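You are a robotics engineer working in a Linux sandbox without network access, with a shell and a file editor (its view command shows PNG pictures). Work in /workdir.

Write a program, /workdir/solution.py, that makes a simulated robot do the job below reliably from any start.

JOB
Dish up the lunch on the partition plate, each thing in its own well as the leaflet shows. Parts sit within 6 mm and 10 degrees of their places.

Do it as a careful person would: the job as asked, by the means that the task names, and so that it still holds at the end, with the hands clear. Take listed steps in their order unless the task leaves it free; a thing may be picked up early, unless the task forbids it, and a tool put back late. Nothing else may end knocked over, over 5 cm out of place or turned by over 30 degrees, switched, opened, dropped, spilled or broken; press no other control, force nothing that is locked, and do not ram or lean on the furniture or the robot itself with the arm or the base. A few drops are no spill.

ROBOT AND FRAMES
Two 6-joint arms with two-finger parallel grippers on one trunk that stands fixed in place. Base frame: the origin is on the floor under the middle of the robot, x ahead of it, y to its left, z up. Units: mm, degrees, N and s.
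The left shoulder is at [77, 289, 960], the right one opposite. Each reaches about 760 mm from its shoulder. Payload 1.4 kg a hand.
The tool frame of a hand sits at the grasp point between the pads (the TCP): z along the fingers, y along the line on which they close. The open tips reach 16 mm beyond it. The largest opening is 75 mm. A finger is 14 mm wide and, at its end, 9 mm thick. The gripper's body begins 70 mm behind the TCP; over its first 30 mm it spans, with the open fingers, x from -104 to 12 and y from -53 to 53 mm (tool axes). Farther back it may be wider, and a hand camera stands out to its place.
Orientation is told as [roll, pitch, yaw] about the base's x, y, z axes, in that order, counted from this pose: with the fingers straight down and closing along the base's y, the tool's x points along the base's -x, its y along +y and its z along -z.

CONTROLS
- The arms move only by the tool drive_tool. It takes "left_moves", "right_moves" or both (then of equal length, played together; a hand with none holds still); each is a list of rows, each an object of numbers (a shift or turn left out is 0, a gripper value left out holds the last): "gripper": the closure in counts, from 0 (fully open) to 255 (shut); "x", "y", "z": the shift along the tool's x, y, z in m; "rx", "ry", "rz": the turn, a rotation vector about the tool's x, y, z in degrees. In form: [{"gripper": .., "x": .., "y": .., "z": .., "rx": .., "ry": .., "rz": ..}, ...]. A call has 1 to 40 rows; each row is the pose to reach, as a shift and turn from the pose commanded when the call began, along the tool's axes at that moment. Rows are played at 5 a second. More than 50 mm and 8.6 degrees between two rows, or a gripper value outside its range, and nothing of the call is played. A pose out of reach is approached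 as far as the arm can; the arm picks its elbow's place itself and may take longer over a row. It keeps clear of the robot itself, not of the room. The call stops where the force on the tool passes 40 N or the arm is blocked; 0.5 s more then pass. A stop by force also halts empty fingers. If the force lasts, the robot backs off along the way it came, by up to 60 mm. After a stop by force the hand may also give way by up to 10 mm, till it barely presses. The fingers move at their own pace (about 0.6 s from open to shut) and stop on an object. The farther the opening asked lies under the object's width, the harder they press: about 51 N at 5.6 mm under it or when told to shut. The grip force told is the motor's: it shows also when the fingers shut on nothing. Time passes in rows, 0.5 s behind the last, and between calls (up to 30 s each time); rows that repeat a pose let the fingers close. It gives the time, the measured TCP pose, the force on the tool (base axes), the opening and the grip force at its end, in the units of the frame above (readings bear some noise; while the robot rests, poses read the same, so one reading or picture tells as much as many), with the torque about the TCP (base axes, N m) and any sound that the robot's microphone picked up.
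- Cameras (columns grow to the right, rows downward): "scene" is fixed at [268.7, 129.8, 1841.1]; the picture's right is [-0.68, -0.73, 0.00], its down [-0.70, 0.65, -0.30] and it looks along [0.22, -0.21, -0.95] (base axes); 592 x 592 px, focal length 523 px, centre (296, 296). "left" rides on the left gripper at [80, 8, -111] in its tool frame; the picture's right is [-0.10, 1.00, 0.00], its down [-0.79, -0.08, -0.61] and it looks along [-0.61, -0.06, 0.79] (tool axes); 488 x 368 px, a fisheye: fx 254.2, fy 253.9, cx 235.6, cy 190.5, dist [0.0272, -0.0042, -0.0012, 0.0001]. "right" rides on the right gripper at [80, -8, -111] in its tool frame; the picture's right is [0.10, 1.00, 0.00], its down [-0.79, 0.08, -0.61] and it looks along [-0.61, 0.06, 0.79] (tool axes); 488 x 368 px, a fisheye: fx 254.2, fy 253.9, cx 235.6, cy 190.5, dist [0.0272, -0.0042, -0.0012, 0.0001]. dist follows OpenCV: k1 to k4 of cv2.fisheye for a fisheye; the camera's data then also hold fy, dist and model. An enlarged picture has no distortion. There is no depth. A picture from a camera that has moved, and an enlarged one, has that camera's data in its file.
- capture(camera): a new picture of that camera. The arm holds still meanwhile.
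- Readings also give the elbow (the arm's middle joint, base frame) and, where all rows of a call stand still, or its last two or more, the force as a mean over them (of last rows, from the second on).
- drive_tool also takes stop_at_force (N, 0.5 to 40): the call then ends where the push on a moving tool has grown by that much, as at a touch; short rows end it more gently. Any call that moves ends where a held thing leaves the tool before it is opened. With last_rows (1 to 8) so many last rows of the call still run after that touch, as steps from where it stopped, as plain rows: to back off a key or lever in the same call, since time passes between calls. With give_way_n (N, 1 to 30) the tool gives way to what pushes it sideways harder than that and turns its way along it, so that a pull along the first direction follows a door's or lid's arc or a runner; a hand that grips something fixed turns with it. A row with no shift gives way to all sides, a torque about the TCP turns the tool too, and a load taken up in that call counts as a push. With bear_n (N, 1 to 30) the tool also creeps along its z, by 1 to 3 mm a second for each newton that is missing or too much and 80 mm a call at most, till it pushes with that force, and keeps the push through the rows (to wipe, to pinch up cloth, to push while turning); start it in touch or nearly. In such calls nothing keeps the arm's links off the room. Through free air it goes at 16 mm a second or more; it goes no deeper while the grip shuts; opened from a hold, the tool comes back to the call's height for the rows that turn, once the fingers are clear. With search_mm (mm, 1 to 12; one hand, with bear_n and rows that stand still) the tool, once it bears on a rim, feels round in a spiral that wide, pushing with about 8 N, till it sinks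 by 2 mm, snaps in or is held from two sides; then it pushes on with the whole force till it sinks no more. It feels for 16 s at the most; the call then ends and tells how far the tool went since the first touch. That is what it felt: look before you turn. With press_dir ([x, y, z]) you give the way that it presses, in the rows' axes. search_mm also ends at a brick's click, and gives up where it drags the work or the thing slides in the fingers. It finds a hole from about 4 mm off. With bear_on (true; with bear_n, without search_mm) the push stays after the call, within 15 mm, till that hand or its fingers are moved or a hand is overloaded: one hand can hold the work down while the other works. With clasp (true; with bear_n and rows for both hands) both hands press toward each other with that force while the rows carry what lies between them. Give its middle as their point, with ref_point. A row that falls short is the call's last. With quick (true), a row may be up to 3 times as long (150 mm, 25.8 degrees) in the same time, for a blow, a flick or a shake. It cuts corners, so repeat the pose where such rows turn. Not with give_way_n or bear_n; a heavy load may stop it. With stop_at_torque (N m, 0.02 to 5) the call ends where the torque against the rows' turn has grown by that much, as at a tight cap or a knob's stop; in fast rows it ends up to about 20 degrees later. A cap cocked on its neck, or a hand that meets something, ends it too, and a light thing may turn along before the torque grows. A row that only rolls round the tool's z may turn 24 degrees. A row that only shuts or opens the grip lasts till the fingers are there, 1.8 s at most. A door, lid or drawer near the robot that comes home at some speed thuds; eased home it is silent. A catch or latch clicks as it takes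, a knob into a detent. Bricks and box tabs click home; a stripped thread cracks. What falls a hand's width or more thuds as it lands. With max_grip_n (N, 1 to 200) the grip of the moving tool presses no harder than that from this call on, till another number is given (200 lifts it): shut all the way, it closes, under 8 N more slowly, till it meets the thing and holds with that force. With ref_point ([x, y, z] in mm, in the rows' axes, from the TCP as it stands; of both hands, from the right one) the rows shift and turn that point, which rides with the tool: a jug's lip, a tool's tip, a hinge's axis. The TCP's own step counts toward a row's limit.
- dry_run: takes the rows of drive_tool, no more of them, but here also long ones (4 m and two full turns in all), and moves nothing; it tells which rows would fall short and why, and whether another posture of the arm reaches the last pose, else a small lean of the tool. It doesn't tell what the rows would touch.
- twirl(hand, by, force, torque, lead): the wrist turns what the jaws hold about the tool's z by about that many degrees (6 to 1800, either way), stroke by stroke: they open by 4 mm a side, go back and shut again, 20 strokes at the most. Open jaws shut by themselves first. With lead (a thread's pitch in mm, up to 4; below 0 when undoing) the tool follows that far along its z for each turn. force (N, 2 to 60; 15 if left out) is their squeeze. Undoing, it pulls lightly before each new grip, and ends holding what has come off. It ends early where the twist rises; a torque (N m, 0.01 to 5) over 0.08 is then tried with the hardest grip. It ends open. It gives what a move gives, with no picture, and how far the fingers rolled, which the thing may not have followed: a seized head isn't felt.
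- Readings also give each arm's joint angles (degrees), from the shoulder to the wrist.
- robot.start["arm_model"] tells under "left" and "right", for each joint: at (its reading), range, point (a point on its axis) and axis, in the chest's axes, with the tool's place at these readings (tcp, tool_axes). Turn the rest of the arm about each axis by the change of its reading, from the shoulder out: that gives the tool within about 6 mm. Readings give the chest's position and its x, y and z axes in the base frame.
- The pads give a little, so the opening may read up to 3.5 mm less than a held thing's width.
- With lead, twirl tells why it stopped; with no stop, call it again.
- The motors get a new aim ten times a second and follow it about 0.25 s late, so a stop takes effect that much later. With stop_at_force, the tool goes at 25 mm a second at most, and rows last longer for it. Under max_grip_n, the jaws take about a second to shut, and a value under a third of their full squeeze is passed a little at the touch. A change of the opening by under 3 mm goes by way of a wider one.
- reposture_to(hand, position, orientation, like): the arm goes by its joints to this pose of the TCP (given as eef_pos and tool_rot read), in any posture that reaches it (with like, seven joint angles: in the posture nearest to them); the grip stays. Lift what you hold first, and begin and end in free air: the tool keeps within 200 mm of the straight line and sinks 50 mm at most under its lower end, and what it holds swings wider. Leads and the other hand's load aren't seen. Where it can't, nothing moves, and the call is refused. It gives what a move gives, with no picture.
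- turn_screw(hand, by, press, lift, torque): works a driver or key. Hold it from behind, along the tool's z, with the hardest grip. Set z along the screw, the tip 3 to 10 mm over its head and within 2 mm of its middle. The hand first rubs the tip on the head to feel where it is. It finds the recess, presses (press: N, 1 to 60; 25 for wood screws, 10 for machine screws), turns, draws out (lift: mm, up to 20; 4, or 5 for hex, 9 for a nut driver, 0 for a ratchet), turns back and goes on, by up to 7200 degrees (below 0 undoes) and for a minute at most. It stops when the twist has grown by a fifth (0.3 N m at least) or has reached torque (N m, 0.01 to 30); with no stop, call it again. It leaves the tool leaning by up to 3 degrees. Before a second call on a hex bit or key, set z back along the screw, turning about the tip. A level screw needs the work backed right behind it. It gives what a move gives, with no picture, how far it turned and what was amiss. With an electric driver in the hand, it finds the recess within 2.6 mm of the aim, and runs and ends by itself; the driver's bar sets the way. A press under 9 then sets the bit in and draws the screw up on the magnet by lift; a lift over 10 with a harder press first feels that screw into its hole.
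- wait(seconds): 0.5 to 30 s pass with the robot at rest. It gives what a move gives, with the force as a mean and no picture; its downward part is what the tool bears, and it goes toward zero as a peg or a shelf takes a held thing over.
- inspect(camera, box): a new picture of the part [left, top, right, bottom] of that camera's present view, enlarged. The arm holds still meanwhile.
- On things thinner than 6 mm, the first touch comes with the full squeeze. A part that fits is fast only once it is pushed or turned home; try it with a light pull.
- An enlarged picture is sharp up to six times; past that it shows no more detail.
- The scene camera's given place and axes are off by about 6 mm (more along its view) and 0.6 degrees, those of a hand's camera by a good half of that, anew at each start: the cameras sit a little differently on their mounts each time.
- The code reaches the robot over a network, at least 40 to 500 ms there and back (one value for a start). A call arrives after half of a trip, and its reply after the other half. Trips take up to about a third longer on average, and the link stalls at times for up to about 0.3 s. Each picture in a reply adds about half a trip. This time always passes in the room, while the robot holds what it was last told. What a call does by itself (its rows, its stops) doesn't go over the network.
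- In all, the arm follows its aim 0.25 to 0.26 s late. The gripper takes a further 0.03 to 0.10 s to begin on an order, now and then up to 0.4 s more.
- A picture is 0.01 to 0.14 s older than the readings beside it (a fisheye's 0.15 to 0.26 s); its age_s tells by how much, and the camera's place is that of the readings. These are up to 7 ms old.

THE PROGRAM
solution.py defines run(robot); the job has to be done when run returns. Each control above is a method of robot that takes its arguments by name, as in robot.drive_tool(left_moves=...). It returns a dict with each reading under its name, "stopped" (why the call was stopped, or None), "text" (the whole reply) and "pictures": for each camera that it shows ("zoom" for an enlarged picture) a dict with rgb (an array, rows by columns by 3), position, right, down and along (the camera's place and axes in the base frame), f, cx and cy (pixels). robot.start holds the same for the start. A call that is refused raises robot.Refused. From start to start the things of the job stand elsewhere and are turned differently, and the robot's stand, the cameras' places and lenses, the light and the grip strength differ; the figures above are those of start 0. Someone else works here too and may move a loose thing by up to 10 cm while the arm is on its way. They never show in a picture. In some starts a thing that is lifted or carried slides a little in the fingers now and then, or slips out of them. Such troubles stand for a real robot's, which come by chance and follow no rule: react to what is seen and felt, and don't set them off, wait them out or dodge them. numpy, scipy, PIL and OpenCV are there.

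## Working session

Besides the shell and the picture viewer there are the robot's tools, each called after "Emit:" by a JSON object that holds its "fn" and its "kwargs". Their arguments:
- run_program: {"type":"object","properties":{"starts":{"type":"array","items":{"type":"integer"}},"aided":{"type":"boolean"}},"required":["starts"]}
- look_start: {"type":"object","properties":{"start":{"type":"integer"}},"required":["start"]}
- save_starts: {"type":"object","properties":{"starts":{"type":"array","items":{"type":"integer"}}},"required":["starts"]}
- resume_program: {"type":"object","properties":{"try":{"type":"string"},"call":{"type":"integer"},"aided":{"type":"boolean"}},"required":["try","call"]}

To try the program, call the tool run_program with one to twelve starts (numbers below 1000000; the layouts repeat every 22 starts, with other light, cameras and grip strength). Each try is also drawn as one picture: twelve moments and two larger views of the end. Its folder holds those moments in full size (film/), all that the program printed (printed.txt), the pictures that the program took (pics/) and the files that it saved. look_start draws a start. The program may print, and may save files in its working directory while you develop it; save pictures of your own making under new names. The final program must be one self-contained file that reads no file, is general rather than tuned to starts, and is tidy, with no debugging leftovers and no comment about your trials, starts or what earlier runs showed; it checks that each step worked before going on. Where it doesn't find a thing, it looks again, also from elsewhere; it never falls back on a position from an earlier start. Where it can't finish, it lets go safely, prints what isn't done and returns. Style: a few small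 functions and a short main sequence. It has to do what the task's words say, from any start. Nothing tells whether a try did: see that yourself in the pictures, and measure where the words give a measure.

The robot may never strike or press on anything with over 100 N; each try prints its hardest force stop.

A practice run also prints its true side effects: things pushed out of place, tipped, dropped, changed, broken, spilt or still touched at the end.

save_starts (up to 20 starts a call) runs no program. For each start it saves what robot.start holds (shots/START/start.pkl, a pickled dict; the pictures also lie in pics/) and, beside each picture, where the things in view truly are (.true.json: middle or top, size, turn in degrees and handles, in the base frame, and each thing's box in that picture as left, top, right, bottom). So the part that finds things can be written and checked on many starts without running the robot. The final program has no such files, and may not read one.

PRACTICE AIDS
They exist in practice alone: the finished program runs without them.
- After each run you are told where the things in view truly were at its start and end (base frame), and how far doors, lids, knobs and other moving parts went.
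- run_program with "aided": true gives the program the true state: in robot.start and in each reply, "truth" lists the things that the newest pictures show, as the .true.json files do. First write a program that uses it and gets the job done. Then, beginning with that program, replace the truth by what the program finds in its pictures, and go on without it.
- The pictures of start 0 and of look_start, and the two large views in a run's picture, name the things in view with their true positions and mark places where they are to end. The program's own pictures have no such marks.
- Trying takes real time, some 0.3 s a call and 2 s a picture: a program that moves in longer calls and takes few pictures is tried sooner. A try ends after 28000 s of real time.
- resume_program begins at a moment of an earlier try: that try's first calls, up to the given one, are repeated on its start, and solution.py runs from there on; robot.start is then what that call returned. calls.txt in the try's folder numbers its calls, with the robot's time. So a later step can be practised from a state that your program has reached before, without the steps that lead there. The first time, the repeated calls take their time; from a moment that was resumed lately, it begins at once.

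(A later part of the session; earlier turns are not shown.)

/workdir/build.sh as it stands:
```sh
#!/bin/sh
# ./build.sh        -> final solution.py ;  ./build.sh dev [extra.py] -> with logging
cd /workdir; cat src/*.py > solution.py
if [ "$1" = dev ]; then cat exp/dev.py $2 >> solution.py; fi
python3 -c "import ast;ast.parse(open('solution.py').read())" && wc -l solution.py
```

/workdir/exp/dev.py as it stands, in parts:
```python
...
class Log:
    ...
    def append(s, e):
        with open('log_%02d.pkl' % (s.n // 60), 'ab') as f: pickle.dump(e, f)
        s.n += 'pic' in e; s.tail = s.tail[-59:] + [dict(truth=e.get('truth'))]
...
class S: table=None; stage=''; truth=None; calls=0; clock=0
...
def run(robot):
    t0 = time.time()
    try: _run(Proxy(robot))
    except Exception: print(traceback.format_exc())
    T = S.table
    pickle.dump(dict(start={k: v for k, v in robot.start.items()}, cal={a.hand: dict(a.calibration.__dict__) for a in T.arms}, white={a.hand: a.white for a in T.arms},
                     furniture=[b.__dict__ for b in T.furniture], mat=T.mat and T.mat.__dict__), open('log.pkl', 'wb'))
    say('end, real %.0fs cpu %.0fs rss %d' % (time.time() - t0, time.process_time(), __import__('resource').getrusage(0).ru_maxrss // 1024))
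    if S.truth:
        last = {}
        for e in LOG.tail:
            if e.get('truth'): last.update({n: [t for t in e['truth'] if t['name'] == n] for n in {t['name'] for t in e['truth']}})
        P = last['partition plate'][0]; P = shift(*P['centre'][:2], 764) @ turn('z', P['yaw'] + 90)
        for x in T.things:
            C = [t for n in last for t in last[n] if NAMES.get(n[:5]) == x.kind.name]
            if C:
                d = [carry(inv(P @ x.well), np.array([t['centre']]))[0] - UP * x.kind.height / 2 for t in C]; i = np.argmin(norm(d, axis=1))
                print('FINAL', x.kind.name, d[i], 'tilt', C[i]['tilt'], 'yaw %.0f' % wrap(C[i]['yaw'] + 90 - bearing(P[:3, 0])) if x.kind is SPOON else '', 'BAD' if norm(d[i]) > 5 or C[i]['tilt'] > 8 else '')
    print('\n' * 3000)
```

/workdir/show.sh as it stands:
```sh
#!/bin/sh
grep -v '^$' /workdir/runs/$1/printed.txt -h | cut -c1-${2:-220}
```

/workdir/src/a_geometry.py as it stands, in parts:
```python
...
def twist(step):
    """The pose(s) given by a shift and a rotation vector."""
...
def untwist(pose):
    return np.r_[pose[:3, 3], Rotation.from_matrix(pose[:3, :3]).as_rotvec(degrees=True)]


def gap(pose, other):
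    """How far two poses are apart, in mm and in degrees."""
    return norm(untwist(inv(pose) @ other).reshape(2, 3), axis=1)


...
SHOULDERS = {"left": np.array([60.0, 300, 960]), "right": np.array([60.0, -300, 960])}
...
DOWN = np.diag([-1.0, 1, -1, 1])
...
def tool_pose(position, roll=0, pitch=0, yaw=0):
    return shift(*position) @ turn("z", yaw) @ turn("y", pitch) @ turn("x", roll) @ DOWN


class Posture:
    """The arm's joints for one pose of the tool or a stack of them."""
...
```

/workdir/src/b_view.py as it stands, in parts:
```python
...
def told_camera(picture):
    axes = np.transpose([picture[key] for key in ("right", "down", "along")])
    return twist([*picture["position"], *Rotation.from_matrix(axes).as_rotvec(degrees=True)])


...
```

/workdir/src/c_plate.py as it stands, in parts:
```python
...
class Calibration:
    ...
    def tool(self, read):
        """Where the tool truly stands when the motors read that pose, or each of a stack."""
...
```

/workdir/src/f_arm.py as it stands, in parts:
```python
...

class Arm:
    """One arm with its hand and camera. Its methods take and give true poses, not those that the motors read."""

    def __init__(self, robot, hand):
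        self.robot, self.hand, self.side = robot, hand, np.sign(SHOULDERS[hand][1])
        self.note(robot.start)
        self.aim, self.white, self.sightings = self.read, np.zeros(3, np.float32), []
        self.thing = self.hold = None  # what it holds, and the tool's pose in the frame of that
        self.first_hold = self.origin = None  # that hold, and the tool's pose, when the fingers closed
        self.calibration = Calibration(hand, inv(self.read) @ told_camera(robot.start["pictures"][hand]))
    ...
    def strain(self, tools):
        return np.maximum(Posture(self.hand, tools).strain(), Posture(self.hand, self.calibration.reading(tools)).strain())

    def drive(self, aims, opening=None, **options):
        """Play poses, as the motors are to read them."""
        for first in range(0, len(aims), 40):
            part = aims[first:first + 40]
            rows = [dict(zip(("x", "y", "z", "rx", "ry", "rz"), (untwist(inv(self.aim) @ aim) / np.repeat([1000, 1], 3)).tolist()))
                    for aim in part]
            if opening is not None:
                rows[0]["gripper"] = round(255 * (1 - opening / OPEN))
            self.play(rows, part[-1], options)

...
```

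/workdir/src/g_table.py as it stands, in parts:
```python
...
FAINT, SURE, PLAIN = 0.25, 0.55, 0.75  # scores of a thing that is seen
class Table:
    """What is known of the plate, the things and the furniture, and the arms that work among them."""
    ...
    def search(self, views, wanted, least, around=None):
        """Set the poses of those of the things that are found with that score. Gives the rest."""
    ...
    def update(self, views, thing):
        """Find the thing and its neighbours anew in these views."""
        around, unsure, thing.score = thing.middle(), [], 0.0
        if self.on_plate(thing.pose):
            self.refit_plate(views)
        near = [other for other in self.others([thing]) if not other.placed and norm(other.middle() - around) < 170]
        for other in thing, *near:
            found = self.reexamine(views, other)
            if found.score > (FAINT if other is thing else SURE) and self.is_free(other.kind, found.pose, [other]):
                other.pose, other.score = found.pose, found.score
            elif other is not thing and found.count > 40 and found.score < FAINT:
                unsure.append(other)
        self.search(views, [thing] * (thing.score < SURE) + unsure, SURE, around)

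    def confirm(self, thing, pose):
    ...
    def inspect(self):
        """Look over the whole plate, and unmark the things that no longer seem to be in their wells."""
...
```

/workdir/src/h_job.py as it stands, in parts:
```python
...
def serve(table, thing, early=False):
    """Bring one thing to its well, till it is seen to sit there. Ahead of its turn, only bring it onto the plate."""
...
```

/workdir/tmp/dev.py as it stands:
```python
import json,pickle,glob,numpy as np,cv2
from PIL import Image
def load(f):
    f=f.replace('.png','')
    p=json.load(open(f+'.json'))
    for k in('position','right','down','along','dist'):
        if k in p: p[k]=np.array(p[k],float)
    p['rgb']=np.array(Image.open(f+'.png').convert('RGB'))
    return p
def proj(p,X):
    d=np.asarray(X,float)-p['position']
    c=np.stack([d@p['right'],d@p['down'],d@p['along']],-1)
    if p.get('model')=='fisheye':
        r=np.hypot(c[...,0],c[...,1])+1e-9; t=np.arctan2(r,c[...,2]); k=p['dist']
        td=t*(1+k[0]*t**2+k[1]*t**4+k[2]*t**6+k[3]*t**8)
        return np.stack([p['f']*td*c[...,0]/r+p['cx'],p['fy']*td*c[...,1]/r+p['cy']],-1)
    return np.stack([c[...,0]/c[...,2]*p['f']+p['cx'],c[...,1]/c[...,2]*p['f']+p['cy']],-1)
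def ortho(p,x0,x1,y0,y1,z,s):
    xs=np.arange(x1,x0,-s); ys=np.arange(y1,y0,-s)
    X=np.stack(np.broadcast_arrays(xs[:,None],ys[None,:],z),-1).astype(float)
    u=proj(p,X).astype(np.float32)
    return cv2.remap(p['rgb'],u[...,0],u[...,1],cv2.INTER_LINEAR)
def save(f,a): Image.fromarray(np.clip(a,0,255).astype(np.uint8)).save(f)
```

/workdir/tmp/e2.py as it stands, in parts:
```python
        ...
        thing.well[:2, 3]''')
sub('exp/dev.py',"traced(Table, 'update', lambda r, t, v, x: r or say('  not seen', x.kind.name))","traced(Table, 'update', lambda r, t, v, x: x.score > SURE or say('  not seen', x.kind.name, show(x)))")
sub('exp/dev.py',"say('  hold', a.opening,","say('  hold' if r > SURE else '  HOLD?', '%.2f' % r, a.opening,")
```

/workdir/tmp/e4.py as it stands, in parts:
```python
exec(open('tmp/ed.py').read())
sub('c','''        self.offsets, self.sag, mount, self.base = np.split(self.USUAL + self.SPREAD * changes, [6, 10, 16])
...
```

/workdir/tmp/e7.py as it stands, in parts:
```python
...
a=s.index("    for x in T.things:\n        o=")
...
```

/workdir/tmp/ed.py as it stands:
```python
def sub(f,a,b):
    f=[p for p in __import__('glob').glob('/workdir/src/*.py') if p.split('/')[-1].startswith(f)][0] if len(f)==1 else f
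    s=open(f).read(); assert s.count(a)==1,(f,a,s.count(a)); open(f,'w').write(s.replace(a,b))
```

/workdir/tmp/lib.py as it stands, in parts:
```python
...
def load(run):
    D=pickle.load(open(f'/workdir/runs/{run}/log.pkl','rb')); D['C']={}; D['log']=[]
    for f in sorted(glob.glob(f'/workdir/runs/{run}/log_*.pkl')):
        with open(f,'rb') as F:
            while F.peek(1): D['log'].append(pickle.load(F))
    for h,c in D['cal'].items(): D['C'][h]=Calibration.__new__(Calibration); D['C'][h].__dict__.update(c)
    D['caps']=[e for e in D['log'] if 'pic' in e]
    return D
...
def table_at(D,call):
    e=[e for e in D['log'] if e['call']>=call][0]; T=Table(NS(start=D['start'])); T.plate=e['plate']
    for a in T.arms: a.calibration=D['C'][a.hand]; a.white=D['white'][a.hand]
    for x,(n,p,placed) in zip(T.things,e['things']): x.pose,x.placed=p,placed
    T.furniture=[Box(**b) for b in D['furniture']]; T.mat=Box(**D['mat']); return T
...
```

Emit:
{"fn": "run_program", "kwargs": {"starts": [0,3,5,12,13,14], "aided": true}}

```text
start 0: the program ran to its end; ended at 234 s after 80 calls; force stops 0; side effects: none; picture: runs/016_start0/film.png
truly, at the start (base frame, mm): partition plate middle [543.0, -30.0, 757.0], turned -90.0 degrees; dal cup middle [540.0, 367.0, 769.0], turned 5.0 degrees; rasam cup middle [419.0, 220.0, 769.0], turned 176.0 degrees; greens cup middle [551.0, 239.0, 769.0], turned -99.0 degrees; curd cup middle [434.0, 361.0, 769.0], turned -113.0 degrees; small tumbler middle [784.0, 233.0, 766.0], turned -43.0 degrees; rice bowl middle [719.0, 346.0, 771.0], turned -173.0 degrees; spice powder cup middle [639.0, -279.0, 763.0], turned -90.0 degrees; cashew cup middle [641.0, -443.0, 763.0], turned 130.0 degrees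; vadai middle [392.0, -297.0, 759.0], turned 2.0 degrees; jaggery cake middle [417.0, -409.0, 758.0], turned -114.0 degrees; sesame ball middle [425.0, -483.0, 756.0], turned -62.0 degrees; vadai middle [528.0, -444.0, 759.0], turned 88.0 degrees; jaggery cake middle [544.0, -275.0, 758.0], turned -90.0 degrees; sesame ball middle [481.0, -334.0, 766.0], turned -97.0 degrees; blue-handled spoon middle [586.0, -354.0, 757.0], turned 173.0 degrees
truly, at the end (base frame, mm): partition plate middle [543.0, -30.0, 757.0], turned -90.0 degrees; dal cup middle [540.0, 367.0, 769.0], turned 5.0 degrees; rasam cup middle [419.0, 220.0, 769.0], turned 176.0 degrees; greens cup middle [551.0, 239.0, 769.0], turned -99.0 degrees; curd cup middle [434.0, 361.0, 769.0], turned -113.0 degrees; small tumbler middle [784.0, 233.0, 766.0], turned -43.0 degrees; rice bowl middle [719.0, 346.0, 771.0], turned -173.0 degrees; spice powder cup middle [639.0, -279.0, 763.0], turned -90.0 degrees; cashew cup middle [641.0, -443.0, 763.0], turned 130.0 degrees; vadai middle [392.0, -297.0, 759.0], turned 2.0 degrees; jaggery cake middle [417.0, -409.0, 758.0], turned -114.0 degrees; sesame ball middle [425.0, -483.0, 756.0], turned -62.0 degrees; vadai middle [528.0, -444.0, 759.0], turned 88.0 degrees; jaggery cake middle [544.0, -275.0, 758.0], turned -90.0 degrees; sesame ball middle [481.0, -334.0, 766.0], turned -97.0 degrees; blue-handled spoon middle [586.0, -354.0, 757.0], turned 173.0 degrees

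start 3: the program ran to its end; ended at 208 s after 73 calls; force stops 0; side effects: none; picture: runs/016_start3/film.png
truly, at the start (base frame, mm): partition plate middle [443.0, 76.0, 757.0], turned -90.0 degrees; dal cup middle [433.0, 457.0, 769.0], turned 39.0 degrees; rasam cup middle [279.0, 356.0, 766.0], turned 113.0 degrees; greens cup middle [663.0, 282.0, 759.0], turned -77.0 degrees; curd cup middle [442.0, 343.0, 769.0], turned 53.0 degrees; small tumbler middle [705.0, 242.0, 766.0], turned -79.0 degrees; rice bowl middle [564.0, 430.0, 771.0], turned -90.0 degrees; spice powder cup middle [335.0, -265.0, 763.0], turned -177.0 degrees; cashew cup middle [565.0, -369.0, 759.0], turned 47.0 degrees; vadai middle [274.0, -194.0, 756.0], turned 172.0 degrees; jaggery cake middle [531.0, -284.0, 758.0], turned 81.0 degrees; sesame ball middle [550.0, -150.0, 766.0], turned 118.0 degrees; vadai middle [442.0, -332.0, 759.0], turned -22.0 degrees; jaggery cake middle [443.0, -169.0, 758.0], turned -90.0 degrees; sesame ball middle [376.0, -169.0, 766.0], turned 114.0 degrees; blue-handled spoon middle [608.0, -235.0, 757.0], turned -90.0 degrees
truly, at the end (base frame, mm): partition plate middle [443.0, 76.0, 757.0], turned -90.0 degrees; dal cup middle [433.0, 457.0, 769.0], turned 39.0 degrees; rasam cup middle [279.0, 356.0, 766.0], turned 113.0 degrees; greens cup middle [663.0, 282.0, 759.0], turned -77.0 degrees; curd cup middle [442.0, 343.0, 769.0], turned 53.0 degrees; small tumbler middle [705.0, 242.0, 766.0], turned -79.0 degrees; rice bowl middle [564.0, 430.0, 771.0], turned -90.0 degrees; spice powder cup middle [335.0, -265.0, 763.0], turned -177.0 degrees; cashew cup middle [565.0, -369.0, 759.0], turned 47.0 degrees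; vadai middle [274.0, -194.0, 756.0], turned 172.0 degrees; jaggery cake middle [531.0, -284.0, 758.0], turned 81.0 degrees; sesame ball middle [550.0, -150.0, 766.0], turned 118.0 degrees; vadai middle [442.0, -332.0, 759.0], turned -22.0 degrees; jaggery cake middle [443.0, -169.0, 758.0], turned -90.0 degrees; sesame ball middle [376.0, -169.0, 766.0], turned 114.0 degrees; blue-handled spoon middle [608.0, -235.0, 757.0], turned -90.0 degrees

start 5: the program ran to its end; ended at 211 s after 73 calls; force stops 0; side effects: none; picture: runs/016_start5/film.png
truly, at the start (base frame, mm): partition plate middle [390.0, 120.0, 757.0], turned -90.0 degrees; dal cup middle [358.0, 525.0, 769.0], turned 23.0 degrees; rasam cup middle [222.0, 356.0, 765.0], turned 154.0 degrees; greens cup middle [394.0, 418.0, 769.0], turned -64.0 degrees; curd cup middle [268.0, 442.0, 769.0], turned 67.0 degrees; small tumbler middle [643.0, 303.0, 765.0], turned -69.0 degrees; rice bowl middle [529.0, 458.0, 771.0], turned 11.0 degrees; spice powder cup middle [488.0, -159.0, 763.0], turned 161.0 degrees; cashew cup middle [478.0, -269.0, 763.0], turned 153.0 degrees; vadai middle [236.0, -190.0, 759.0], turned 176.0 degrees; jaggery cake middle [222.0, -266.0, 754.0], turned -108.0 degrees; sesame ball middle [216.0, -99.0, 756.0], turned 25.0 degrees; vadai middle [326.0, -245.0, 759.0], turned 27.0 degrees; jaggery cake middle [396.0, -169.0, 758.0], turned -94.0 degrees; sesame ball middle [309.0, -120.0, 766.0], turned 6.0 degrees; blue-handled spoon middle [555.0, -190.0, 757.0], turned -90.0 degrees
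truly, at the end (base frame, mm): partition plate middle [390.0, 120.0, 757.0], turned -90.0 degrees; dal cup middle [358.0, 525.0, 769.0], turned 23.0 degrees; rasam cup middle [222.0, 356.0, 765.0], turned 154.0 degrees; greens cup middle [394.0, 418.0, 769.0], turned -64.0 degrees; curd cup middle [268.0, 442.0, 769.0], turned 67.0 degrees; small tumbler middle [643.0, 303.0, 765.0], turned -69.0 degrees; rice bowl middle [529.0, 458.0, 771.0], turned 11.0 degrees; spice powder cup middle [488.0, -159.0, 763.0], turned 161.0 degrees; cashew cup middle [478.0, -269.0, 763.0], turned 153.0 degrees; vadai middle [236.0, -190.0, 759.0], turned 176.0 degrees; jaggery cake middle [222.0, -266.0, 754.0], turned -108.0 degrees; sesame ball middle [216.0, -99.0, 756.0], turned 25.0 degrees; vadai middle [326.0, -245.0, 759.0], turned 27.0 degrees; jaggery cake middle [396.0, -169.0, 758.0], turned -94.0 degrees; sesame ball middle [309.0, -120.0, 766.0], turned 6.0 degrees; blue-handled spoon middle [555.0, -190.0, 757.0], turned -90.0 degrees

start 12: the program ran to its end; ended at 225 s after 76 calls; force stops 0; side effects: none; picture: runs/016_start12/film.png
truly, at the start (base frame, mm): partition plate middle [390.0, 20.0, 757.0], turned -90.0 degrees; dal cup middle [370.0, 367.0, 769.0], turned -24.0 degrees; rasam cup middle [239.0, 297.0, 769.0], turned -118.0 degrees; greens cup middle [416.0, 251.0, 769.0], turned -55.0 degrees; curd cup middle [273.0, 414.0, 769.0], turned 17.0 degrees; small tumbler middle [630.0, 209.0, 777.0], turned 106.0 degrees; rice bowl middle [510.0, 375.0, 771.0], turned -90.0 degrees; spice powder cup middle [485.0, -230.0, 763.0], turned -90.0 degrees; cashew cup middle [514.0, -416.0, 761.0], turned 100.0 degrees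; vadai middle [225.0, -233.0, 756.0], turned 100.0 degrees; jaggery cake middle [290.0, -360.0, 758.0], turned -90.0 degrees; sesame ball middle [471.0, -336.0, 766.0], turned 54.0 degrees; vadai middle [404.0, -297.0, 759.0], turned -6.0 degrees; jaggery cake middle [390.0, -225.0, 758.0], turned -90.0 degrees; sesame ball middle [368.0, -433.0, 756.0], turned 120.0 degrees; blue-handled spoon middle [564.0, -232.0, 757.0], turned -98.0 degrees
truly, at the end (base frame, mm): partition plate middle [390.0, 20.0, 757.0], turned -90.0 degrees; dal cup middle [370.0, 367.0, 769.0], turned -24.0 degrees; rasam cup middle [239.0, 297.0, 769.0], turned -118.0 degrees; greens cup middle [416.0, 251.0, 769.0], turned -55.0 degrees; curd cup middle [273.0, 414.0, 769.0], turned 17.0 degrees; small tumbler middle [630.0, 209.0, 777.0], turned 106.0 degrees; rice bowl middle [510.0, 375.0, 771.0], turned -90.0 degrees; spice powder cup middle [485.0, -230.0, 763.0], turned -90.0 degrees; cashew cup middle [514.0, -416.0, 761.0], turned 100.0 degrees; vadai middle [225.0, -233.0, 756.0], turned 100.0 degrees; jaggery cake middle [290.0, -360.0, 758.0], turned -90.0 degrees; sesame ball middle [471.0, -336.0, 766.0], turned 54.0 degrees; vadai middle [404.0, -297.0, 759.0], turned -6.0 degrees; jaggery cake middle [390.0, -225.0, 758.0], turned -90.0 degrees; sesame ball middle [368.0, -433.0, 756.0], turned 120.0 degrees; blue-handled spoon middle [564.0, -232.0, 757.0], turned -98.0 degrees

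start 13: the program ran to its end; ended at 220 s after 76 calls; force stops 0; side effects: none; picture: runs/016_start13/film.png
truly, at the start (base frame, mm): partition plate middle [390.0, -30.0, 757.0], turned -90.0 degrees; dal cup middle [622.0, 93.0, 759.0], turned 70.0 degrees; rasam cup middle [290.0, 230.0, 769.0], turned -90.0 degrees; greens cup middle [375.0, 349.0, 769.0], turned 35.0 degrees; curd cup middle [269.0, 321.0, 769.0], turned 13.0 degrees; small tumbler middle [408.0, 266.0, 787.0], turned -6.0 degrees; rice bowl middle [525.0, 341.0, 771.0], turned 81.0 degrees; spice powder cup middle [485.0, -280.0, 763.0], turned -90.0 degrees; cashew cup middle [544.0, -458.0, 763.0], turned 138.0 degrees; vadai middle [250.0, -261.0, 759.0], turned 130.0 degrees; jaggery cake middle [268.0, -434.0, 758.0], turned -89.0 degrees; sesame ball middle [449.0, -373.0, 766.0], turned 97.0 degrees; vadai middle [361.0, -441.0, 759.0], turned 83.0 degrees; jaggery cake middle [370.0, -269.0, 758.0], turned 68.0 degrees; sesame ball middle [460.0, -459.0, 766.0], turned -137.0 degrees; blue-handled spoon middle [555.0, -340.0, 757.0], turned -90.0 degrees
truly, at the end (base frame, mm): partition plate middle [390.0, -30.0, 757.0], turned -90.0 degrees; dal cup middle [622.0, 93.0, 759.0], turned 70.0 degrees; rasam cup middle [290.0, 230.0, 769.0], turned -90.0 degrees; greens cup middle [375.0, 349.0, 769.0], turned 35.0 degrees; curd cup middle [269.0, 321.0, 769.0], turned 13.0 degrees; small tumbler middle [408.0, 266.0, 787.0], turned -6.0 degrees; rice bowl middle [525.0, 341.0, 771.0], turned 81.0 degrees; spice powder cup middle [485.0, -280.0, 763.0], turned -90.0 degrees; cashew cup middle [544.0, -458.0, 763.0], turned 138.0 degrees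; vadai middle [250.0, -261.0, 759.0], turned 130.0 degrees; jaggery cake middle [268.0, -434.0, 758.0], turned -89.0 degrees; sesame ball middle [449.0, -373.0, 766.0], turned 97.0 degrees; vadai middle [361.0, -441.0, 759.0], turned 83.0 degrees; jaggery cake middle [370.0, -269.0, 758.0], turned 68.0 degrees; sesame ball middle [460.0, -459.0, 766.0], turned -137.0 degrees; blue-handled spoon middle [555.0, -340.0, 757.0], turned -90.0 degrees

start 14: the program crashed; ended at 3 s after 2 calls; force stops 0; side effects: none; picture: runs/016_start14/film.png
truly, at the start (base frame, mm): partition plate middle [491.0, -30.0, 757.0], turned -89.0 degrees; dal cup middle [476.0, 340.0, 769.0], turned -89.0 degrees; rasam cup middle [367.0, 223.0, 769.0], turned -27.0 degrees; greens cup middle [499.0, 235.0, 769.0], turned -124.0 degrees; curd cup middle [374.0, 363.0, 769.0], turned 150.0 degrees; small tumbler middle [717.0, 285.0, 777.0], turned 160.0 degrees; rice bowl middle [588.0, 345.0, 771.0], turned -89.0 degrees; spice powder cup middle [584.0, -368.0, 763.0], turned 175.0 degrees; cashew cup middle [590.0, -467.0, 760.0], turned -146.0 degrees; vadai middle [395.0, -267.0, 759.0], turned 83.0 degrees; jaggery cake middle [405.0, -472.0, 755.0], turned -22.0 degrees; sesame ball middle [489.0, -363.0, 766.0], turned 37.0 degrees; vadai middle [479.0, -438.0, 759.0], turned 90.0 degrees; jaggery cake middle [528.0, -254.0, 758.0], turned 93.0 degrees; sesame ball middle [358.0, -339.0, 766.0], turned 86.0 degrees; blue-handled spoon middle [661.0, -338.0, 757.0], turned -89.0 degrees
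truly, at the end (base frame, mm): partition plate middle [491.0, -30.0, 757.0], turned -89.0 degrees; dal cup middle [476.0, 340.0, 769.0], turned -89.0 degrees; rasam cup middle [367.0, 223.0, 769.0], turned -27.0 degrees; greens cup middle [499.0, 235.0, 769.0], turned -124.0 degrees; curd cup middle [374.0, 363.0, 769.0], turned 150.0 degrees; small tumbler middle [717.0, 285.0, 777.0], turned 160.0 degrees; rice bowl middle [588.0, 345.0, 771.0], turned -89.0 degrees; spice powder cup middle [584.0, -368.0, 763.0], turned 175.0 degrees; cashew cup middle [590.0, -467.0, 760.0], turned -146.0 degrees; vadai middle [395.0, -267.0, 759.0], turned 83.0 degrees; jaggery cake middle [405.0, -472.0, 755.0], turned -22.0 degrees; sesame ball middle [489.0, -363.0, 766.0], turned 37.0 degrees; vadai middle [479.0, -438.0, 759.0], turned 90.0 degrees; jaggery cake middle [528.0, -254.0, 758.0], turned 93.0 degrees; sesame ball middle [358.0, -339.0, 766.0], turned 86.0 degrees; blue-handled spoon middle [661.0, -338.0, 757.0], turned -89.0 degrees
Stopped: row 1 steps farther than a row can; nothing moved
Not done: the dal cup is not seen in its well.
Not done: the rasam cup is not seen in its well.
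Not done: the greens cup is not seen in its well.
Not done: the curd cup is not seen in its well.
Not done: the tumbler is not seen in its well.
Not done: the rice bowl is not seen in its well.
Not done: the spice powder cup is not seen in its well.
Not done: the cashew cup is not seen in its well.
Not done: the vadai is not seen in its well.
Not done: the jaggery cake is not seen in its well.
Not done: the vadai is not seen in its well.
Not done: the jaggery cake is not seen in its well.
Not done: the spoon is not seen in its well.
Not done: the sesame ball is not seen in its well.
Not done: the sesame ball is not seen in its well.
[1 3s] end, real 3s cpu 1s rss 100
Traceback (most recent call last):
  File "solution.py", line 1554, in run
    P = last['partition plate'][0]; P = shift(*P['centre'][:2], 764) @ turn('z', P['yaw'] + 90)
        ~~~~^^^^^^^^^^^^^^^^^^^
KeyError: 'partition plate'
```

```bash
cd /workdir; for s in 0 3 13; do ./show.sh 016_start$s 200 | grep -v "Not done" | head -24; done; ./show.sh 016_start14 | head -5
```

```text
[75 190s] sweep
Traceback (most recent call last):
  File "solution.py", line 1544, in run
    try: _run(Proxy(robot))
         ~~~~^^^^^^^^^^^^^^
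  File "solution.py", line 1468, in run
    table.survey()
    ~~~~~~~~~~~~^^
  File "solution.py", line 1521, in g
    r = f(*a, **k); after(r, *a); return r
  File "solution.py", line 1189, in survey
    self.locate(thing, views)
    ~~~~~~~~~~~^^^^^^^^^^^^^^
  File "solution.py", line 1521, in g
    r = f(*a, **k); after(r, *a); return r
  File "solution.py", line 1274, in locate
    best = Fit(None, 0.0, 0) if thing.pose is None else self.confirm(thing, thing.pose)
                                                        ~~~~~~~~~~~~^^^^^^^^^^^^^^^^^^^
  File "solution.py", line 1262, in confirm
    self.update(self.look_at(before, spins), thing)
    ~~~~~~~~~~~^^^^^^^^^^^^^^^^^^^^^^^^^^^^^^^^^^^^
  File "solution.py", line 1521, in g
    r = f(*a, **k); after(r, *a); return r
  File "solution.py", line 1255, in update
[68 163s] sweep
Traceback (most recent call last):
  File "solution.py", line 1544, in run
    try: _run(Proxy(robot))
         ~~~~^^^^^^^^^^^^^^
  File "solution.py", line 1468, in run
    table.survey()
    ~~~~~~~~~~~~^^
  File "solution.py", line 1521, in g
    r = f(*a, **k); after(r, *a); return r
  File "solution.py", line 1189, in survey
    self.locate(thing, views)
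    ~~~~~~~~~~~^^^^^^^^^^^^^^
  File "solution.py", line 1521, in g
    r = f(*a, **k); after(r, *a); return r
  File "solution.py", line 1274, in locate
    best = Fit(None, 0.0, 0) if thing.pose is None else self.confirm(thing, thing.pose)
                                                        ~~~~~~~~~~~~^^^^^^^^^^^^^^^^^^^
  File "solution.py", line 1262, in confirm
    self.update(self.look_at(before, spins), thing)
    ~~~~~~~~~~~^^^^^^^^^^^^^^^^^^^^^^^^^^^^^^^^^^^^
  File "solution.py", line 1521, in g
    r = f(*a, **k); after(r, *a); return r
  File "solution.py", line 1255, in update
[71 175s] sweep
[71 175s] plate [389.3 -30.1 764.    0.    0.   -0. ] [('left', 13, array([ 0.3, -0.5, -0.4,  2.7, -0.2, -3.7])), ('right', 13, array([ 0.1, -0.5, -0. ,  3.3, -0.8,  0.6]))]
    dal cup 1.02 [620.1  93.2 757.2] t0 err [-1.4  0.5 -1.8] t0
    rasam cup 0.99 [289.2 231.  767. ] t0 err [-0.4  1.  -2. ] t0
    greens cup 0.96 [374.7 350.2 766.9] t0 err [ 0.1  1.3 -2.1] t0
    curd cup 0.92 [268.9 323.4 767. ] t0 err [ 0.3  2.4 -2. ] t0
    tumbler 1.07 [407.8 266.3 785.9] t0 err [ 0.2  0.5 -1.1] t0
    rice bowl 0.97 [524.6 341.3 769.2] t0 err [-0.   0.6 -1.8] t0
    spice powder cup 1.06 [ 484.5 -280.4  761. ] t0 err [ 0.4 -0.1 -2. ] t0
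    cashew cup 0.96 [ 544. -459.  761.] t0 err [ 1.  -0.7 -2. ] t0
    vadai 1.08 [ 360.2 -443.   757.8] t0 err [ 0.3 -1.9 -1.2] t0
    jaggery cake 0.96 [ 368.6 -269.9  759.4] t0 err [-0.5 -0.8  1.4] t0
    vadai 1.05 [ 248.  -262.5  758.9] t0 err [-1.1 -1.5 -0.1] t0
    jaggery cake 0.94 [ 266.5 -436.5  757.6] t0 err [-0.5 -2.4 -0.4] t0
    spoon 1.08 [ 553.6 -340.9  756.9] t0 err [-0.4 -0.6 -0.1] t0
    sesame ball 0.94 [ 458.9 -459.4  765.8] t0 err [-0.1 -0.2 -0.2] t0
    sesame ball 0.78 [ 448.5 -373.9  763.2] t0 err [ 0.5 -0.8 -2.8] t0
Traceback (most recent call last):
  File "solution.py", line 1544, in run
    try: _run(Proxy(robot))
         ~~~~^^^^^^^^^^^^^^
  File "solution.py", line 1469, in run
    serve_all(table)
    ~~~~~~~~~^^^^^^^
Stopped: row 1 steps farther than a row can; nothing moved
Not done: the dal cup is not seen in its well.
Not done: the rasam cup is not seen in its well.
Not done: the greens cup is not seen in its well.
Not done: the curd cup is not seen in its well.
```

```bash
cd /workdir; export OMP_NUM_THREADS=1; ./show.sh 016_start0 200 | grep -v "Not done" | sed -n 24,40p; cat > tmp/t75.py <<'EOF'
exec(open('tmp/lib.py').read())
for s in range(20):
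    st=pickle.load(open(f'shots/{s}/start.pkl','rb')); T=Table(NS(start=st))
    print(s,' | '.join('%s %s p%.0f st%.0f strain %.2f/%.2f'%(a.hand[0],a.read[:3,3].round(),Posture(a.hand,a.read).pitch,Posture(a.hand,a.read).stretch,Posture(a.hand,a.read).strain(),a.strain(a.tool())) for a in T.arms))
EOF
python3 tmp/t75.py
```

```text
  File "solution.py", line 1255, in update
    self.search(views, [thing] * (thing.score < SURE) + unsure, SURE, around)
                       ~~~~~~~~^~~~~~~~~~~~~~~~~~~~~~
TypeError: can't multiply sequence by non-int of type 'numpy.bool'
[80 234s] end, real 505s cpu 135s rss 229
FINAL dal cup [-102.3  253.    -4.2] tilt 0  BAD
FINAL rasam cup [-223.3  178.    -4.2] tilt 0  BAD
FINAL greens cup [-91.3 269.   -4.2] tilt 0  BAD
FINAL curd cup [-208.3  463.    -4.2] tilt 0  BAD
FINAL tumbler [141.7 407.  -25.8] tilt 85  BAD
FINAL rice bowl [188.5 376.   -4. ] tilt 0  BAD
FINAL spice powder cup [  70.6 -114.    -3.8] tilt 0  BAD
FINAL cashew cup [ 148.5 -278.    -3.8] tilt 0  BAD
FINAL vadai [-176.4 -402.    -4.5] tilt 0  BAD
FINAL jaggery cake [  51.5 -380.    -4. ] tilt 0  BAD
FINAL vadai [-176.4 -402.   -23.5] tilt 0  BAD
FINAL jaggery cake [  51.5 -380.   -20. ] tilt 0  BAD
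0 l [321.  94. 968.] p76 st427 strain 0.25/0.37 | r [ 234. -489.  996.] p79 st385 strain 0.50/0.61
1 l [302. 144. 994.] p80 st411 strain 0.58/0.70 | r [ 299. -148.  968.] p74 st390 strain 0.00/0.09
2 l [323.  88. 967.] p77 st431 strain 0.28/0.40 | r [ 339. -202.  967.] p74 st403 strain 0.03/0.15
3 l [344. 193. 968.] p75 st409 strain 0.13/0.24 | r [320. -99. 968.] p76 st424 strain 0.22/0.34
4 l [302. 145. 967.] p74 st392 strain 0.00/0.07 | r [ 269. -456.  992.] p78 st387 strain 0.40/0.51
5 l [354. 224. 968.] p75 st409 strain 0.08/0.20 | r [269. -52. 992.] p81 st431 strain 0.71/0.84
6 l [322.  93. 967.] p76 st427 strain 0.25/0.37 | r [ 356. -256.  968.] p75 st407 strain 0.07/0.19
7 l [314. 112. 995.] p82 st431 strain 0.76/0.88 | r [ 298. -151.  968.] p73 st388 strain 0.00/0.06
8 l [319. 100. 967.] p76 st423 strain 0.20/0.32 | r [ 257. -467.  966.] p72 st367 strain 0.00/0.00
9 l [ 264.   69. 1011.] p85 st433 strain 1.11/1.23 | r [ 305. -251.  991.] p78 st385 strain 0.41/0.52
10 l [342. 196. 967.] p75 st407 strain 0.06/0.18 | r [ 267. -457.  967.] p72 st369 strain 0.00/0.00
11 l [305. 138. 967.] p74 st397 strain 0.00/0.11 | r [ 308. -132. 1003.] p82 st424 strain 0.83/0.95
12 l [ 255.   98. 1014.] p84 st415 strain 1.00/1.12 | r [ 302. -141.  997.] p80 st413 strain 0.64/0.76
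13 l [266.  61. 998.] p82 st428 strain 0.77/0.89 | r [ 327. -222.  998.] p80 st409 strain 0.64/0.75
14 l [ 264.   68. 1016.] p86 st435 strain 1.16/1.29 | r [ 236. -494.  967.] p72 st368 strain 0.00/0.00
15 l [ 298.  150. 1016.] p85 st421 strain 1.06/1.18 | r [ 253. -104. 1018.] p84 st413 strain 1.04/1.16
16 l [265.  66. 968.] p74 st405 strain 0.04/0.16 | r [ 309. -246. 1014.] p83 st404 strain 0.93/1.05
17 l [316. 108. 968.] p75 st417 strain 0.14/0.26 | r [ 336. -206.  968.] p74 st400 strain 0.02/0.14
18 l [344. 192. 968.] p75 st409 strain 0.08/0.20 | r [321. -92. 968.] p77 st428 strain 0.26/0.38
19 l [272. 445. 966.] p72 st367 strain 0.00/0.00 | r [ 307. -129. 1009.] p84 st431 strain 1.04/1.16
```

```bash
cd /workdir; export OMP_NUM_THREADS=1; cat > tmp/e5.py <<'EOF'
exec(open('tmp/ed.py').read())
sub('g','''            elif other is not thing and found.count > 40 and found.score < FAINT:
                unsure.append(other)
        self.search(views, [thing] * (thing.score < SURE) + unsure, SURE, around)
''','''            if thing.score < SURE if other is thing else found.count > 40 and found.score < FAINT:
                unsure.append(other)
        self.search(views, unsure, SURE, around)
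''')
sub('f','''class Arm:
''','''def in_rows(poses):
    """The poses after the first, with more put in wherever a step is too long for one row."""
    steps = [untwist(inv(pose) @ after) for pose, after in zip(poses, poses[1:])]
    return [pose @ twist(step * share) for pose, step in zip(poses, steps)
            for share in np.linspace(0, 1, int(max(norm(step[:3]) / 40, norm(step[3:]) / 8)) + 2)[1:]]


class Arm:
''')
sub('f','''        for first in range(0, len(aims), 40):
''','''        aims = in_rows([self.aim, *aims])
        for first in range(0, len(aims), 40):
''')
sub('exp/dev.py',"    if S.truth:\n        last","    if S.truth and S.calls > 100:\n        last")
EOF
python3 tmp/e5.py
cat > tmp/t76.py <<'EOF'
# smoke test of the whole program against a robot that follows its rows and replays pictures by nearest pose
exec(open('tmp/lib.py').read())
D=load('015_start9'); caps=D['caps']
class R:
    Refused=KeyError; start=dict(D['start']); n=0
    def __init__(s): s.p={h:tool_pose(s.start[h+'_eef_pos'],*s.start[h+'_tool_rot']) for h in SHOULDERS}; s.w={h:75 for h in SHOULDERS}
    def drive_tool(s,**k):
        h='left' if 'left_moves' in k else 'right'; rows=k[h+'_moves']; assert len(rows)<=40
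        P=[twist([r['x']*1e3,r['y']*1e3,r['z']*1e3,r['rx'],r['ry'],r['rz']]) for r in rows]
        for a,b in zip([np.eye(4)]+P,P): assert (gap(a,b)<(50,8.6)).all(),gap(a,b)
        s.p[h]=s.p[h]@P[-1]
        if 'gripper' in rows[0]: s.w[h]=75*(1-rows[0]['gripper']/255) or 55
        s.n+=1
        if s.n>int(sys.argv[1]): raise SystemExit
        return {h+'_eef_pos':s.p[h][:3,3],h+'_tool_rot':Rotation.from_matrix((s.p[h]@DOWN)[:3,:3]).as_euler('xyz',degrees=True),h+'_grip_width':s.w[h],'text':'','stopped':None}
    def capture(s,camera):
        c=s.p[camera]@D['C'][camera].told_mount
        e=min([e for e in caps if e['hand']==camera and e['call']<200],key=lambda e:gap(told_camera(e['pic']),c)@[1,4]); return {'pictures':{camera:e['pic']}}
T=table_at(D,80); r=R()
for a in T.arms: a.robot=r
for x in T.things: print(x.kind.name,end=' ') if x.pose is None else 0
serve(T,T.things[0]); print('served'); T.inspect()
EOF
timeout 500 python3 tmp/t76.py 60
```

```text
served
```

```bash
cd /workdir; rm -rf runs/016_*; ./build.sh dev; python3 -c "
import solution"
```

```text
1568 solution.py
```

Emit:
{"fn": "run_program", "kwargs": {"starts": [0,3,5,12,13,14], "aided": true}}

```text
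start 0: the program ran to its end; ended at 1734 s after 655 calls; force stops 0; side effects: none; picture: runs/017_start0/film.png
truly, at the start (base frame, mm): partition plate middle [543.0, -30.0, 757.0], turned -90.0 degrees; dal cup middle [540.0, 367.0, 769.0], turned 5.0 degrees; rasam cup middle [419.0, 220.0, 769.0], turned 176.0 degrees; greens cup middle [551.0, 239.0, 769.0], turned -99.0 degrees; curd cup middle [434.0, 361.0, 769.0], turned -113.0 degrees; small tumbler middle [784.0, 233.0, 766.0], turned -43.0 degrees; rice bowl middle [719.0, 346.0, 771.0], turned -173.0 degrees; spice powder cup middle [639.0, -279.0, 763.0], turned -90.0 degrees; cashew cup middle [641.0, -443.0, 763.0], turned 130.0 degrees; vadai middle [392.0, -297.0, 759.0], turned 2.0 degrees; jaggery cake middle [417.0, -409.0, 758.0], turned -114.0 degrees; sesame ball middle [425.0, -483.0, 756.0], turned -62.0 degrees; vadai middle [528.0, -444.0, 759.0], turned 88.0 degrees; jaggery cake middle [544.0, -275.0, 758.0], turned -90.0 degrees; sesame ball middle [481.0, -334.0, 766.0], turned -97.0 degrees; blue-handled spoon middle [586.0, -354.0, 757.0], turned 173.0 degrees
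truly, at the end (base frame, mm): partition plate middle [543.0, -30.0, 757.0], turned -90.0 degrees; dal cup middle [640.0, 114.0, 773.0], turned -102.0 degrees; rasam cup middle [642.0, 42.0, 773.0], turned 77.0 degrees; greens cup middle [642.0, -31.0, 773.0], turned -129.0 degrees; curd cup middle [642.0, -102.0, 773.0], turned -124.0 degrees; small tumbler middle [642.0, -173.0, 791.0], turned 15.0 degrees; rice bowl middle [531.0, -31.0, 775.0], turned 119.0 degrees; spice powder cup middle [570.0, -164.0, 767.0], turned -99.0 degrees; cashew cup middle [494.0, -165.0, 767.0], turned 130.0 degrees; vadai middle [565.0, 106.0, 782.0], turned 103.0 degrees; jaggery cake middle [493.0, 110.0, 778.0], turned 27.0 degrees; sesame ball middle [429.0, 105.0, 770.0], turned -11.0 degrees; vadai middle [565.0, 105.0, 763.0], turned 59.0 degrees; jaggery cake middle [492.0, 108.0, 762.0], turned -129.0 degrees; sesame ball middle [432.0, -165.0, 770.0], turned -86.0 degrees; blue-handled spoon middle [429.0, -30.0, 761.0], turned -90.0 degrees

start 3: the program ran to its end; ended at 1920 s after 823 calls; force stops 1, the hardest at 40 N; side effects: none; picture: runs/017_start3/film.png
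truly, at the start (base frame, mm): partition plate middle [443.0, 76.0, 757.0], turned -90.0 degrees; dal cup middle [433.0, 457.0, 769.0], turned 39.0 degrees; rasam cup middle [279.0, 356.0, 766.0], turned 113.0 degrees; greens cup middle [663.0, 282.0, 759.0], turned -77.0 degrees; curd cup middle [442.0, 343.0, 769.0], turned 53.0 degrees; small tumbler middle [705.0, 242.0, 766.0], turned -79.0 degrees; rice bowl middle [564.0, 430.0, 771.0], turned -90.0 degrees; spice powder cup middle [335.0, -265.0, 763.0], turned -177.0 degrees; cashew cup middle [565.0, -369.0, 759.0], turned 47.0 degrees; vadai middle [274.0, -194.0, 756.0], turned 172.0 degrees; jaggery cake middle [531.0, -284.0, 758.0], turned 81.0 degrees; sesame ball middle [550.0, -150.0, 766.0], turned 118.0 degrees; vadai middle [442.0, -332.0, 759.0], turned -22.0 degrees; jaggery cake middle [443.0, -169.0, 758.0], turned -90.0 degrees; sesame ball middle [376.0, -169.0, 766.0], turned 114.0 degrees; blue-handled spoon middle [608.0, -235.0, 757.0], turned -90.0 degrees
truly, at the end (base frame, mm): partition plate middle [444.0, 76.0, 757.0], turned -91.0 degrees; dal cup middle [546.0, 217.0, 773.0], turned -140.0 degrees; rasam cup middle [543.0, 146.0, 773.0], turned -157.0 degrees; greens cup middle [647.0, 282.0, 767.0], turned -84.0 degrees; curd cup middle [541.0, 1.0, 773.0], turned -56.0 degrees; small tumbler middle [540.0, -71.0, 791.0], turned -130.0 degrees; rice bowl middle [430.0, 75.0, 775.0], turned -155.0 degrees; spice powder cup middle [465.0, -61.0, 767.0], turned 12.0 degrees; cashew cup middle [389.0, -59.0, 767.0], turned 97.0 degrees; vadai middle [469.0, 209.0, 782.0], turned -39.0 degrees; jaggery cake middle [393.0, 214.0, 778.0], turned 98.0 degrees; sesame ball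 middle [330.0, -57.0, 770.0], turned -3.0 degrees; vadai middle [470.0, 210.0, 763.0], turned -15.0 degrees; jaggery cake middle [393.0, 213.0, 762.0], turned -33.0 degrees; sesame ball middle [333.0, 213.0, 770.0], turned -147.0 degrees; blue-handled spoon middle [331.0, 74.0, 761.0], turned -91.0 degrees

start 5: the program ran to its end; ended at 3837 s after 1418 calls; force stops 0; side effects: none; picture: runs/017_start5/film.png
truly, at the start (base frame, mm): partition plate middle [390.0, 120.0, 757.0], turned -90.0 degrees; dal cup middle [358.0, 525.0, 769.0], turned 23.0 degrees; rasam cup middle [222.0, 356.0, 765.0], turned 154.0 degrees; greens cup middle [394.0, 418.0, 769.0], turned -64.0 degrees; curd cup middle [268.0, 442.0, 769.0], turned 67.0 degrees; small tumbler middle [643.0, 303.0, 765.0], turned -69.0 degrees; rice bowl middle [529.0, 458.0, 771.0], turned 11.0 degrees; spice powder cup middle [488.0, -159.0, 763.0], turned 161.0 degrees; cashew cup middle [478.0, -269.0, 763.0], turned 153.0 degrees; vadai middle [236.0, -190.0, 759.0], turned 176.0 degrees; jaggery cake middle [222.0, -266.0, 754.0], turned -108.0 degrees; sesame ball middle [216.0, -99.0, 756.0], turned 25.0 degrees; vadai middle [326.0, -245.0, 759.0], turned 27.0 degrees; jaggery cake middle [396.0, -169.0, 758.0], turned -94.0 degrees; sesame ball middle [309.0, -120.0, 766.0], turned 6.0 degrees; blue-handled spoon middle [555.0, -190.0, 757.0], turned -90.0 degrees
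truly, at the end (base frame, mm): partition plate middle [655.0, 356.0, 754.0], turned -85.0 degrees; dal cup middle [739.0, 509.0, 772.0], turned -108.0 degrees; rasam cup middle [750.0, 436.0, 765.0], turned 74.0 degrees; greens cup middle [755.0, 363.0, 765.0], turned -169.0 degrees; curd cup middle [761.0, 291.0, 765.0], turned -103.0 degrees; small tumbler middle [670.0, 482.0, 783.0], turned -7.0 degrees; rice bowl middle [600.0, 326.0, 784.0], turned 75.0 degrees; spice powder cup middle [691.0, 225.0, 762.0], turned -150.0 degrees; cashew cup middle [478.0, -269.0, 763.0], turned 153.0 degrees; vadai middle [236.0, -190.0, 759.0], turned 176.0 degrees; jaggery cake middle [221.0, -266.0, 754.0], turned -108.0 degrees; sesame ball middle [216.0, -99.0, 756.0], turned 25.0 degrees; vadai middle [590.0, -5.0, 758.0], turned 75.0 degrees; jaggery cake middle [592.0, 484.0, 762.0], turned -42.0 degrees; sesame ball middle [309.0, -120.0, 766.0], turned 6.0 degrees; blue-handled spoon middle [555.0, -190.0, 757.0], turned -90.0 degrees

start 12: the program ran to its end; ended at 1414 s after 562 calls; force stops 0; side effects: none; picture: runs/017_start12/film.png
truly, at the start (base frame, mm): partition plate middle [390.0, 20.0, 757.0], turned -90.0 degrees; dal cup middle [370.0, 367.0, 769.0], turned -24.0 degrees; rasam cup middle [239.0, 297.0, 769.0], turned -118.0 degrees; greens cup middle [416.0, 251.0, 769.0], turned -55.0 degrees; curd cup middle [273.0, 414.0, 769.0], turned 17.0 degrees; small tumbler middle [630.0, 209.0, 777.0], turned 106.0 degrees; rice bowl middle [510.0, 375.0, 771.0], turned -90.0 degrees; spice powder cup middle [485.0, -230.0, 763.0], turned -90.0 degrees; cashew cup middle [514.0, -416.0, 761.0], turned 100.0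 degrees; vadai middle [225.0, -233.0, 756.0], turned 100.0 degrees; jaggery cake middle [290.0, -360.0, 758.0], turned -90.0 degrees; sesame ball middle [471.0, -336.0, 766.0], turned 54.0 degrees; vadai middle [404.0, -297.0, 759.0], turned -6.0 degrees; jaggery cake middle [390.0, -225.0, 758.0], turned -90.0 degrees; sesame ball middle [368.0, -433.0, 756.0], turned 120.0 degrees; blue-handled spoon middle [564.0, -232.0, 757.0], turned -98.0 degrees
truly, at the end (base frame, mm): partition plate middle [388.0, 25.0, 757.0], turned -90.0 degrees; dal cup middle [486.0, 169.0, 773.0], turned -115.0 degrees; rasam cup middle [486.0, 98.0, 773.0], turned -69.0 degrees; greens cup middle [486.0, 24.0, 773.0], turned -45.0 degrees; curd cup middle [486.0, -46.0, 773.0], turned -124.0 degrees; small tumbler middle [488.0, -119.0, 791.0], turned 77.0 degrees; rice bowl middle [376.0, 25.0, 775.0], turned -75.0 degrees; spice powder cup middle [412.0, -111.0, 767.0], turned 90.0 degrees; cashew cup middle [337.0, -111.0, 767.0], turned -141.0 degrees; vadai middle [412.0, 161.0, 782.0], turned 59.0 degrees; jaggery cake middle [339.0, 163.0, 778.0], turned 41.0 degrees; sesame ball middle [275.0, -112.0, 770.0], turned 55.0 degrees; vadai middle [413.0, 159.0, 763.0], turned 72.0 degrees; jaggery cake middle [339.0, 161.0, 762.0], turned -141.0 degrees; sesame ball middle [277.0, 159.0, 770.0], turned -144.0 degrees; blue-handled spoon middle [277.0, 21.0, 761.0], turned -90.0 degrees

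start 13: the program ran to its end; ended at 1317 s after 514 calls; force stops 0; side effects: none; picture: runs/017_start13/film.png
truly, at the start (base frame, mm): partition plate middle [390.0, -30.0, 757.0], turned -90.0 degrees; dal cup middle [622.0, 93.0, 759.0], turned 70.0 degrees; rasam cup middle [290.0, 230.0, 769.0], turned -90.0 degrees; greens cup middle [375.0, 349.0, 769.0], turned 35.0 degrees; curd cup middle [269.0, 321.0, 769.0], turned 13.0 degrees; small tumbler middle [408.0, 266.0, 787.0], turned -6.0 degrees; rice bowl middle [525.0, 341.0, 771.0], turned 81.0 degrees; spice powder cup middle [485.0, -280.0, 763.0], turned -90.0 degrees; cashew cup middle [544.0, -458.0, 763.0], turned 138.0 degrees; vadai middle [250.0, -261.0, 759.0], turned 130.0 degrees; jaggery cake middle [268.0, -434.0, 758.0], turned -89.0 degrees; sesame ball middle [449.0, -373.0, 766.0], turned 97.0 degrees; vadai middle [361.0, -441.0, 759.0], turned 83.0 degrees; jaggery cake middle [370.0, -269.0, 758.0], turned 68.0 degrees; sesame ball middle [460.0, -459.0, 766.0], turned -137.0 degrees; blue-handled spoon middle [555.0, -340.0, 757.0], turned -90.0 degrees
truly, at the end (base frame, mm): partition plate middle [390.0, -30.0, 757.0], turned -90.0 degrees; dal cup middle [489.0, 113.0, 773.0], turned 140.0 degrees; rasam cup middle [490.0, 41.0, 773.0], turned -114.0 degrees; greens cup middle [490.0, -31.0, 773.0], turned -18.0 degrees; curd cup middle [490.0, -104.0, 773.0], turned -137.0 degrees; small tumbler middle [491.0, -174.0, 791.0], turned -66.0 degrees; rice bowl middle [379.0, -30.0, 775.0], turned 46.0 degrees; spice powder cup middle [416.0, -166.0, 767.0], turned -125.0 degrees; cashew cup middle [339.0, -164.0, 767.0], turned -171.0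 degrees; vadai middle [414.0, 106.0, 782.0], turned 60.0 degrees; jaggery cake middle [336.0, 106.0, 778.0], turned 164.0 degrees; sesame ball middle [276.0, -166.0, 770.0], turned 158.0 degrees; vadai middle [414.0, 104.0, 763.0], turned 142.0 degrees; jaggery cake middle [337.0, 105.0, 762.0], turned -31.0 degrees; sesame ball middle [278.0, 104.0, 770.0], turned -86.0 degrees; blue-handled spoon middle [279.0, -30.0, 761.0], turned -90.0 degrees

start 14: the program ran to its end; ended at 1370 s after 557 calls; force stops 0; side effects: none; picture: runs/017_start14/film.png
truly, at the start (base frame, mm): partition plate middle [491.0, -30.0, 757.0], turned -89.0 degrees; dal cup middle [476.0, 340.0, 769.0], turned -89.0 degrees; rasam cup middle [367.0, 223.0, 769.0], turned -27.0 degrees; greens cup middle [499.0, 235.0, 769.0], turned -124.0 degrees; curd cup middle [374.0, 363.0, 769.0], turned 150.0 degrees; small tumbler middle [717.0, 285.0, 777.0], turned 160.0 degrees; rice bowl middle [588.0, 345.0, 771.0], turned -89.0 degrees; spice powder cup middle [584.0, -368.0, 763.0], turned 175.0 degrees; cashew cup middle [590.0, -467.0, 760.0], turned -146.0 degrees; vadai middle [395.0, -267.0, 759.0], turned 83.0 degrees; jaggery cake middle [405.0, -472.0, 755.0], turned -22.0 degrees; sesame ball middle [489.0, -363.0, 766.0], turned 37.0 degrees; vadai middle [479.0, -438.0, 759.0], turned 90.0 degrees; jaggery cake middle [528.0, -254.0, 758.0], turned 93.0 degrees; sesame ball middle [358.0, -339.0, 766.0], turned 86.0 degrees; blue-handled spoon middle [661.0, -338.0, 757.0], turned -89.0 degrees
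truly, at the end (base frame, mm): partition plate middle [491.0, -30.0, 757.0], turned -89.0 degrees; dal cup middle [588.0, 114.0, 773.0], turned -128.0 degrees; rasam cup middle [589.0, 42.0, 773.0], turned -127.0 degrees; greens cup middle [590.0, -30.0, 773.0], turned 177.0 degrees; curd cup middle [592.0, -103.0, 773.0], turned 25.0 degrees; small tumbler middle [594.0, -172.0, 791.0], turned 91.0 degrees; rice bowl middle [480.0, -31.0, 775.0], turned -124.0 degrees; spice powder cup middle [518.0, -165.0, 767.0], turned -144.0 degrees; cashew cup middle [444.0, -165.0, 767.0], turned -94.0 degrees; vadai middle [514.0, 107.0, 763.0], turned 43.0 degrees; jaggery cake middle [438.0, 107.0, 778.0], turned 98.0 degrees; sesame ball middle [379.0, 104.0, 770.0], turned -33.0 degrees; vadai middle [513.0, 106.0, 782.0], turned 80.0 degrees; jaggery cake middle [441.0, 106.0, 762.0], turned 44.0 degrees; sesame ball middle [382.0, -167.0, 770.0], turned 117.0 degrees; blue-handled spoon middle [381.0, -32.0, 761.0], turned -90.0 degrees
```

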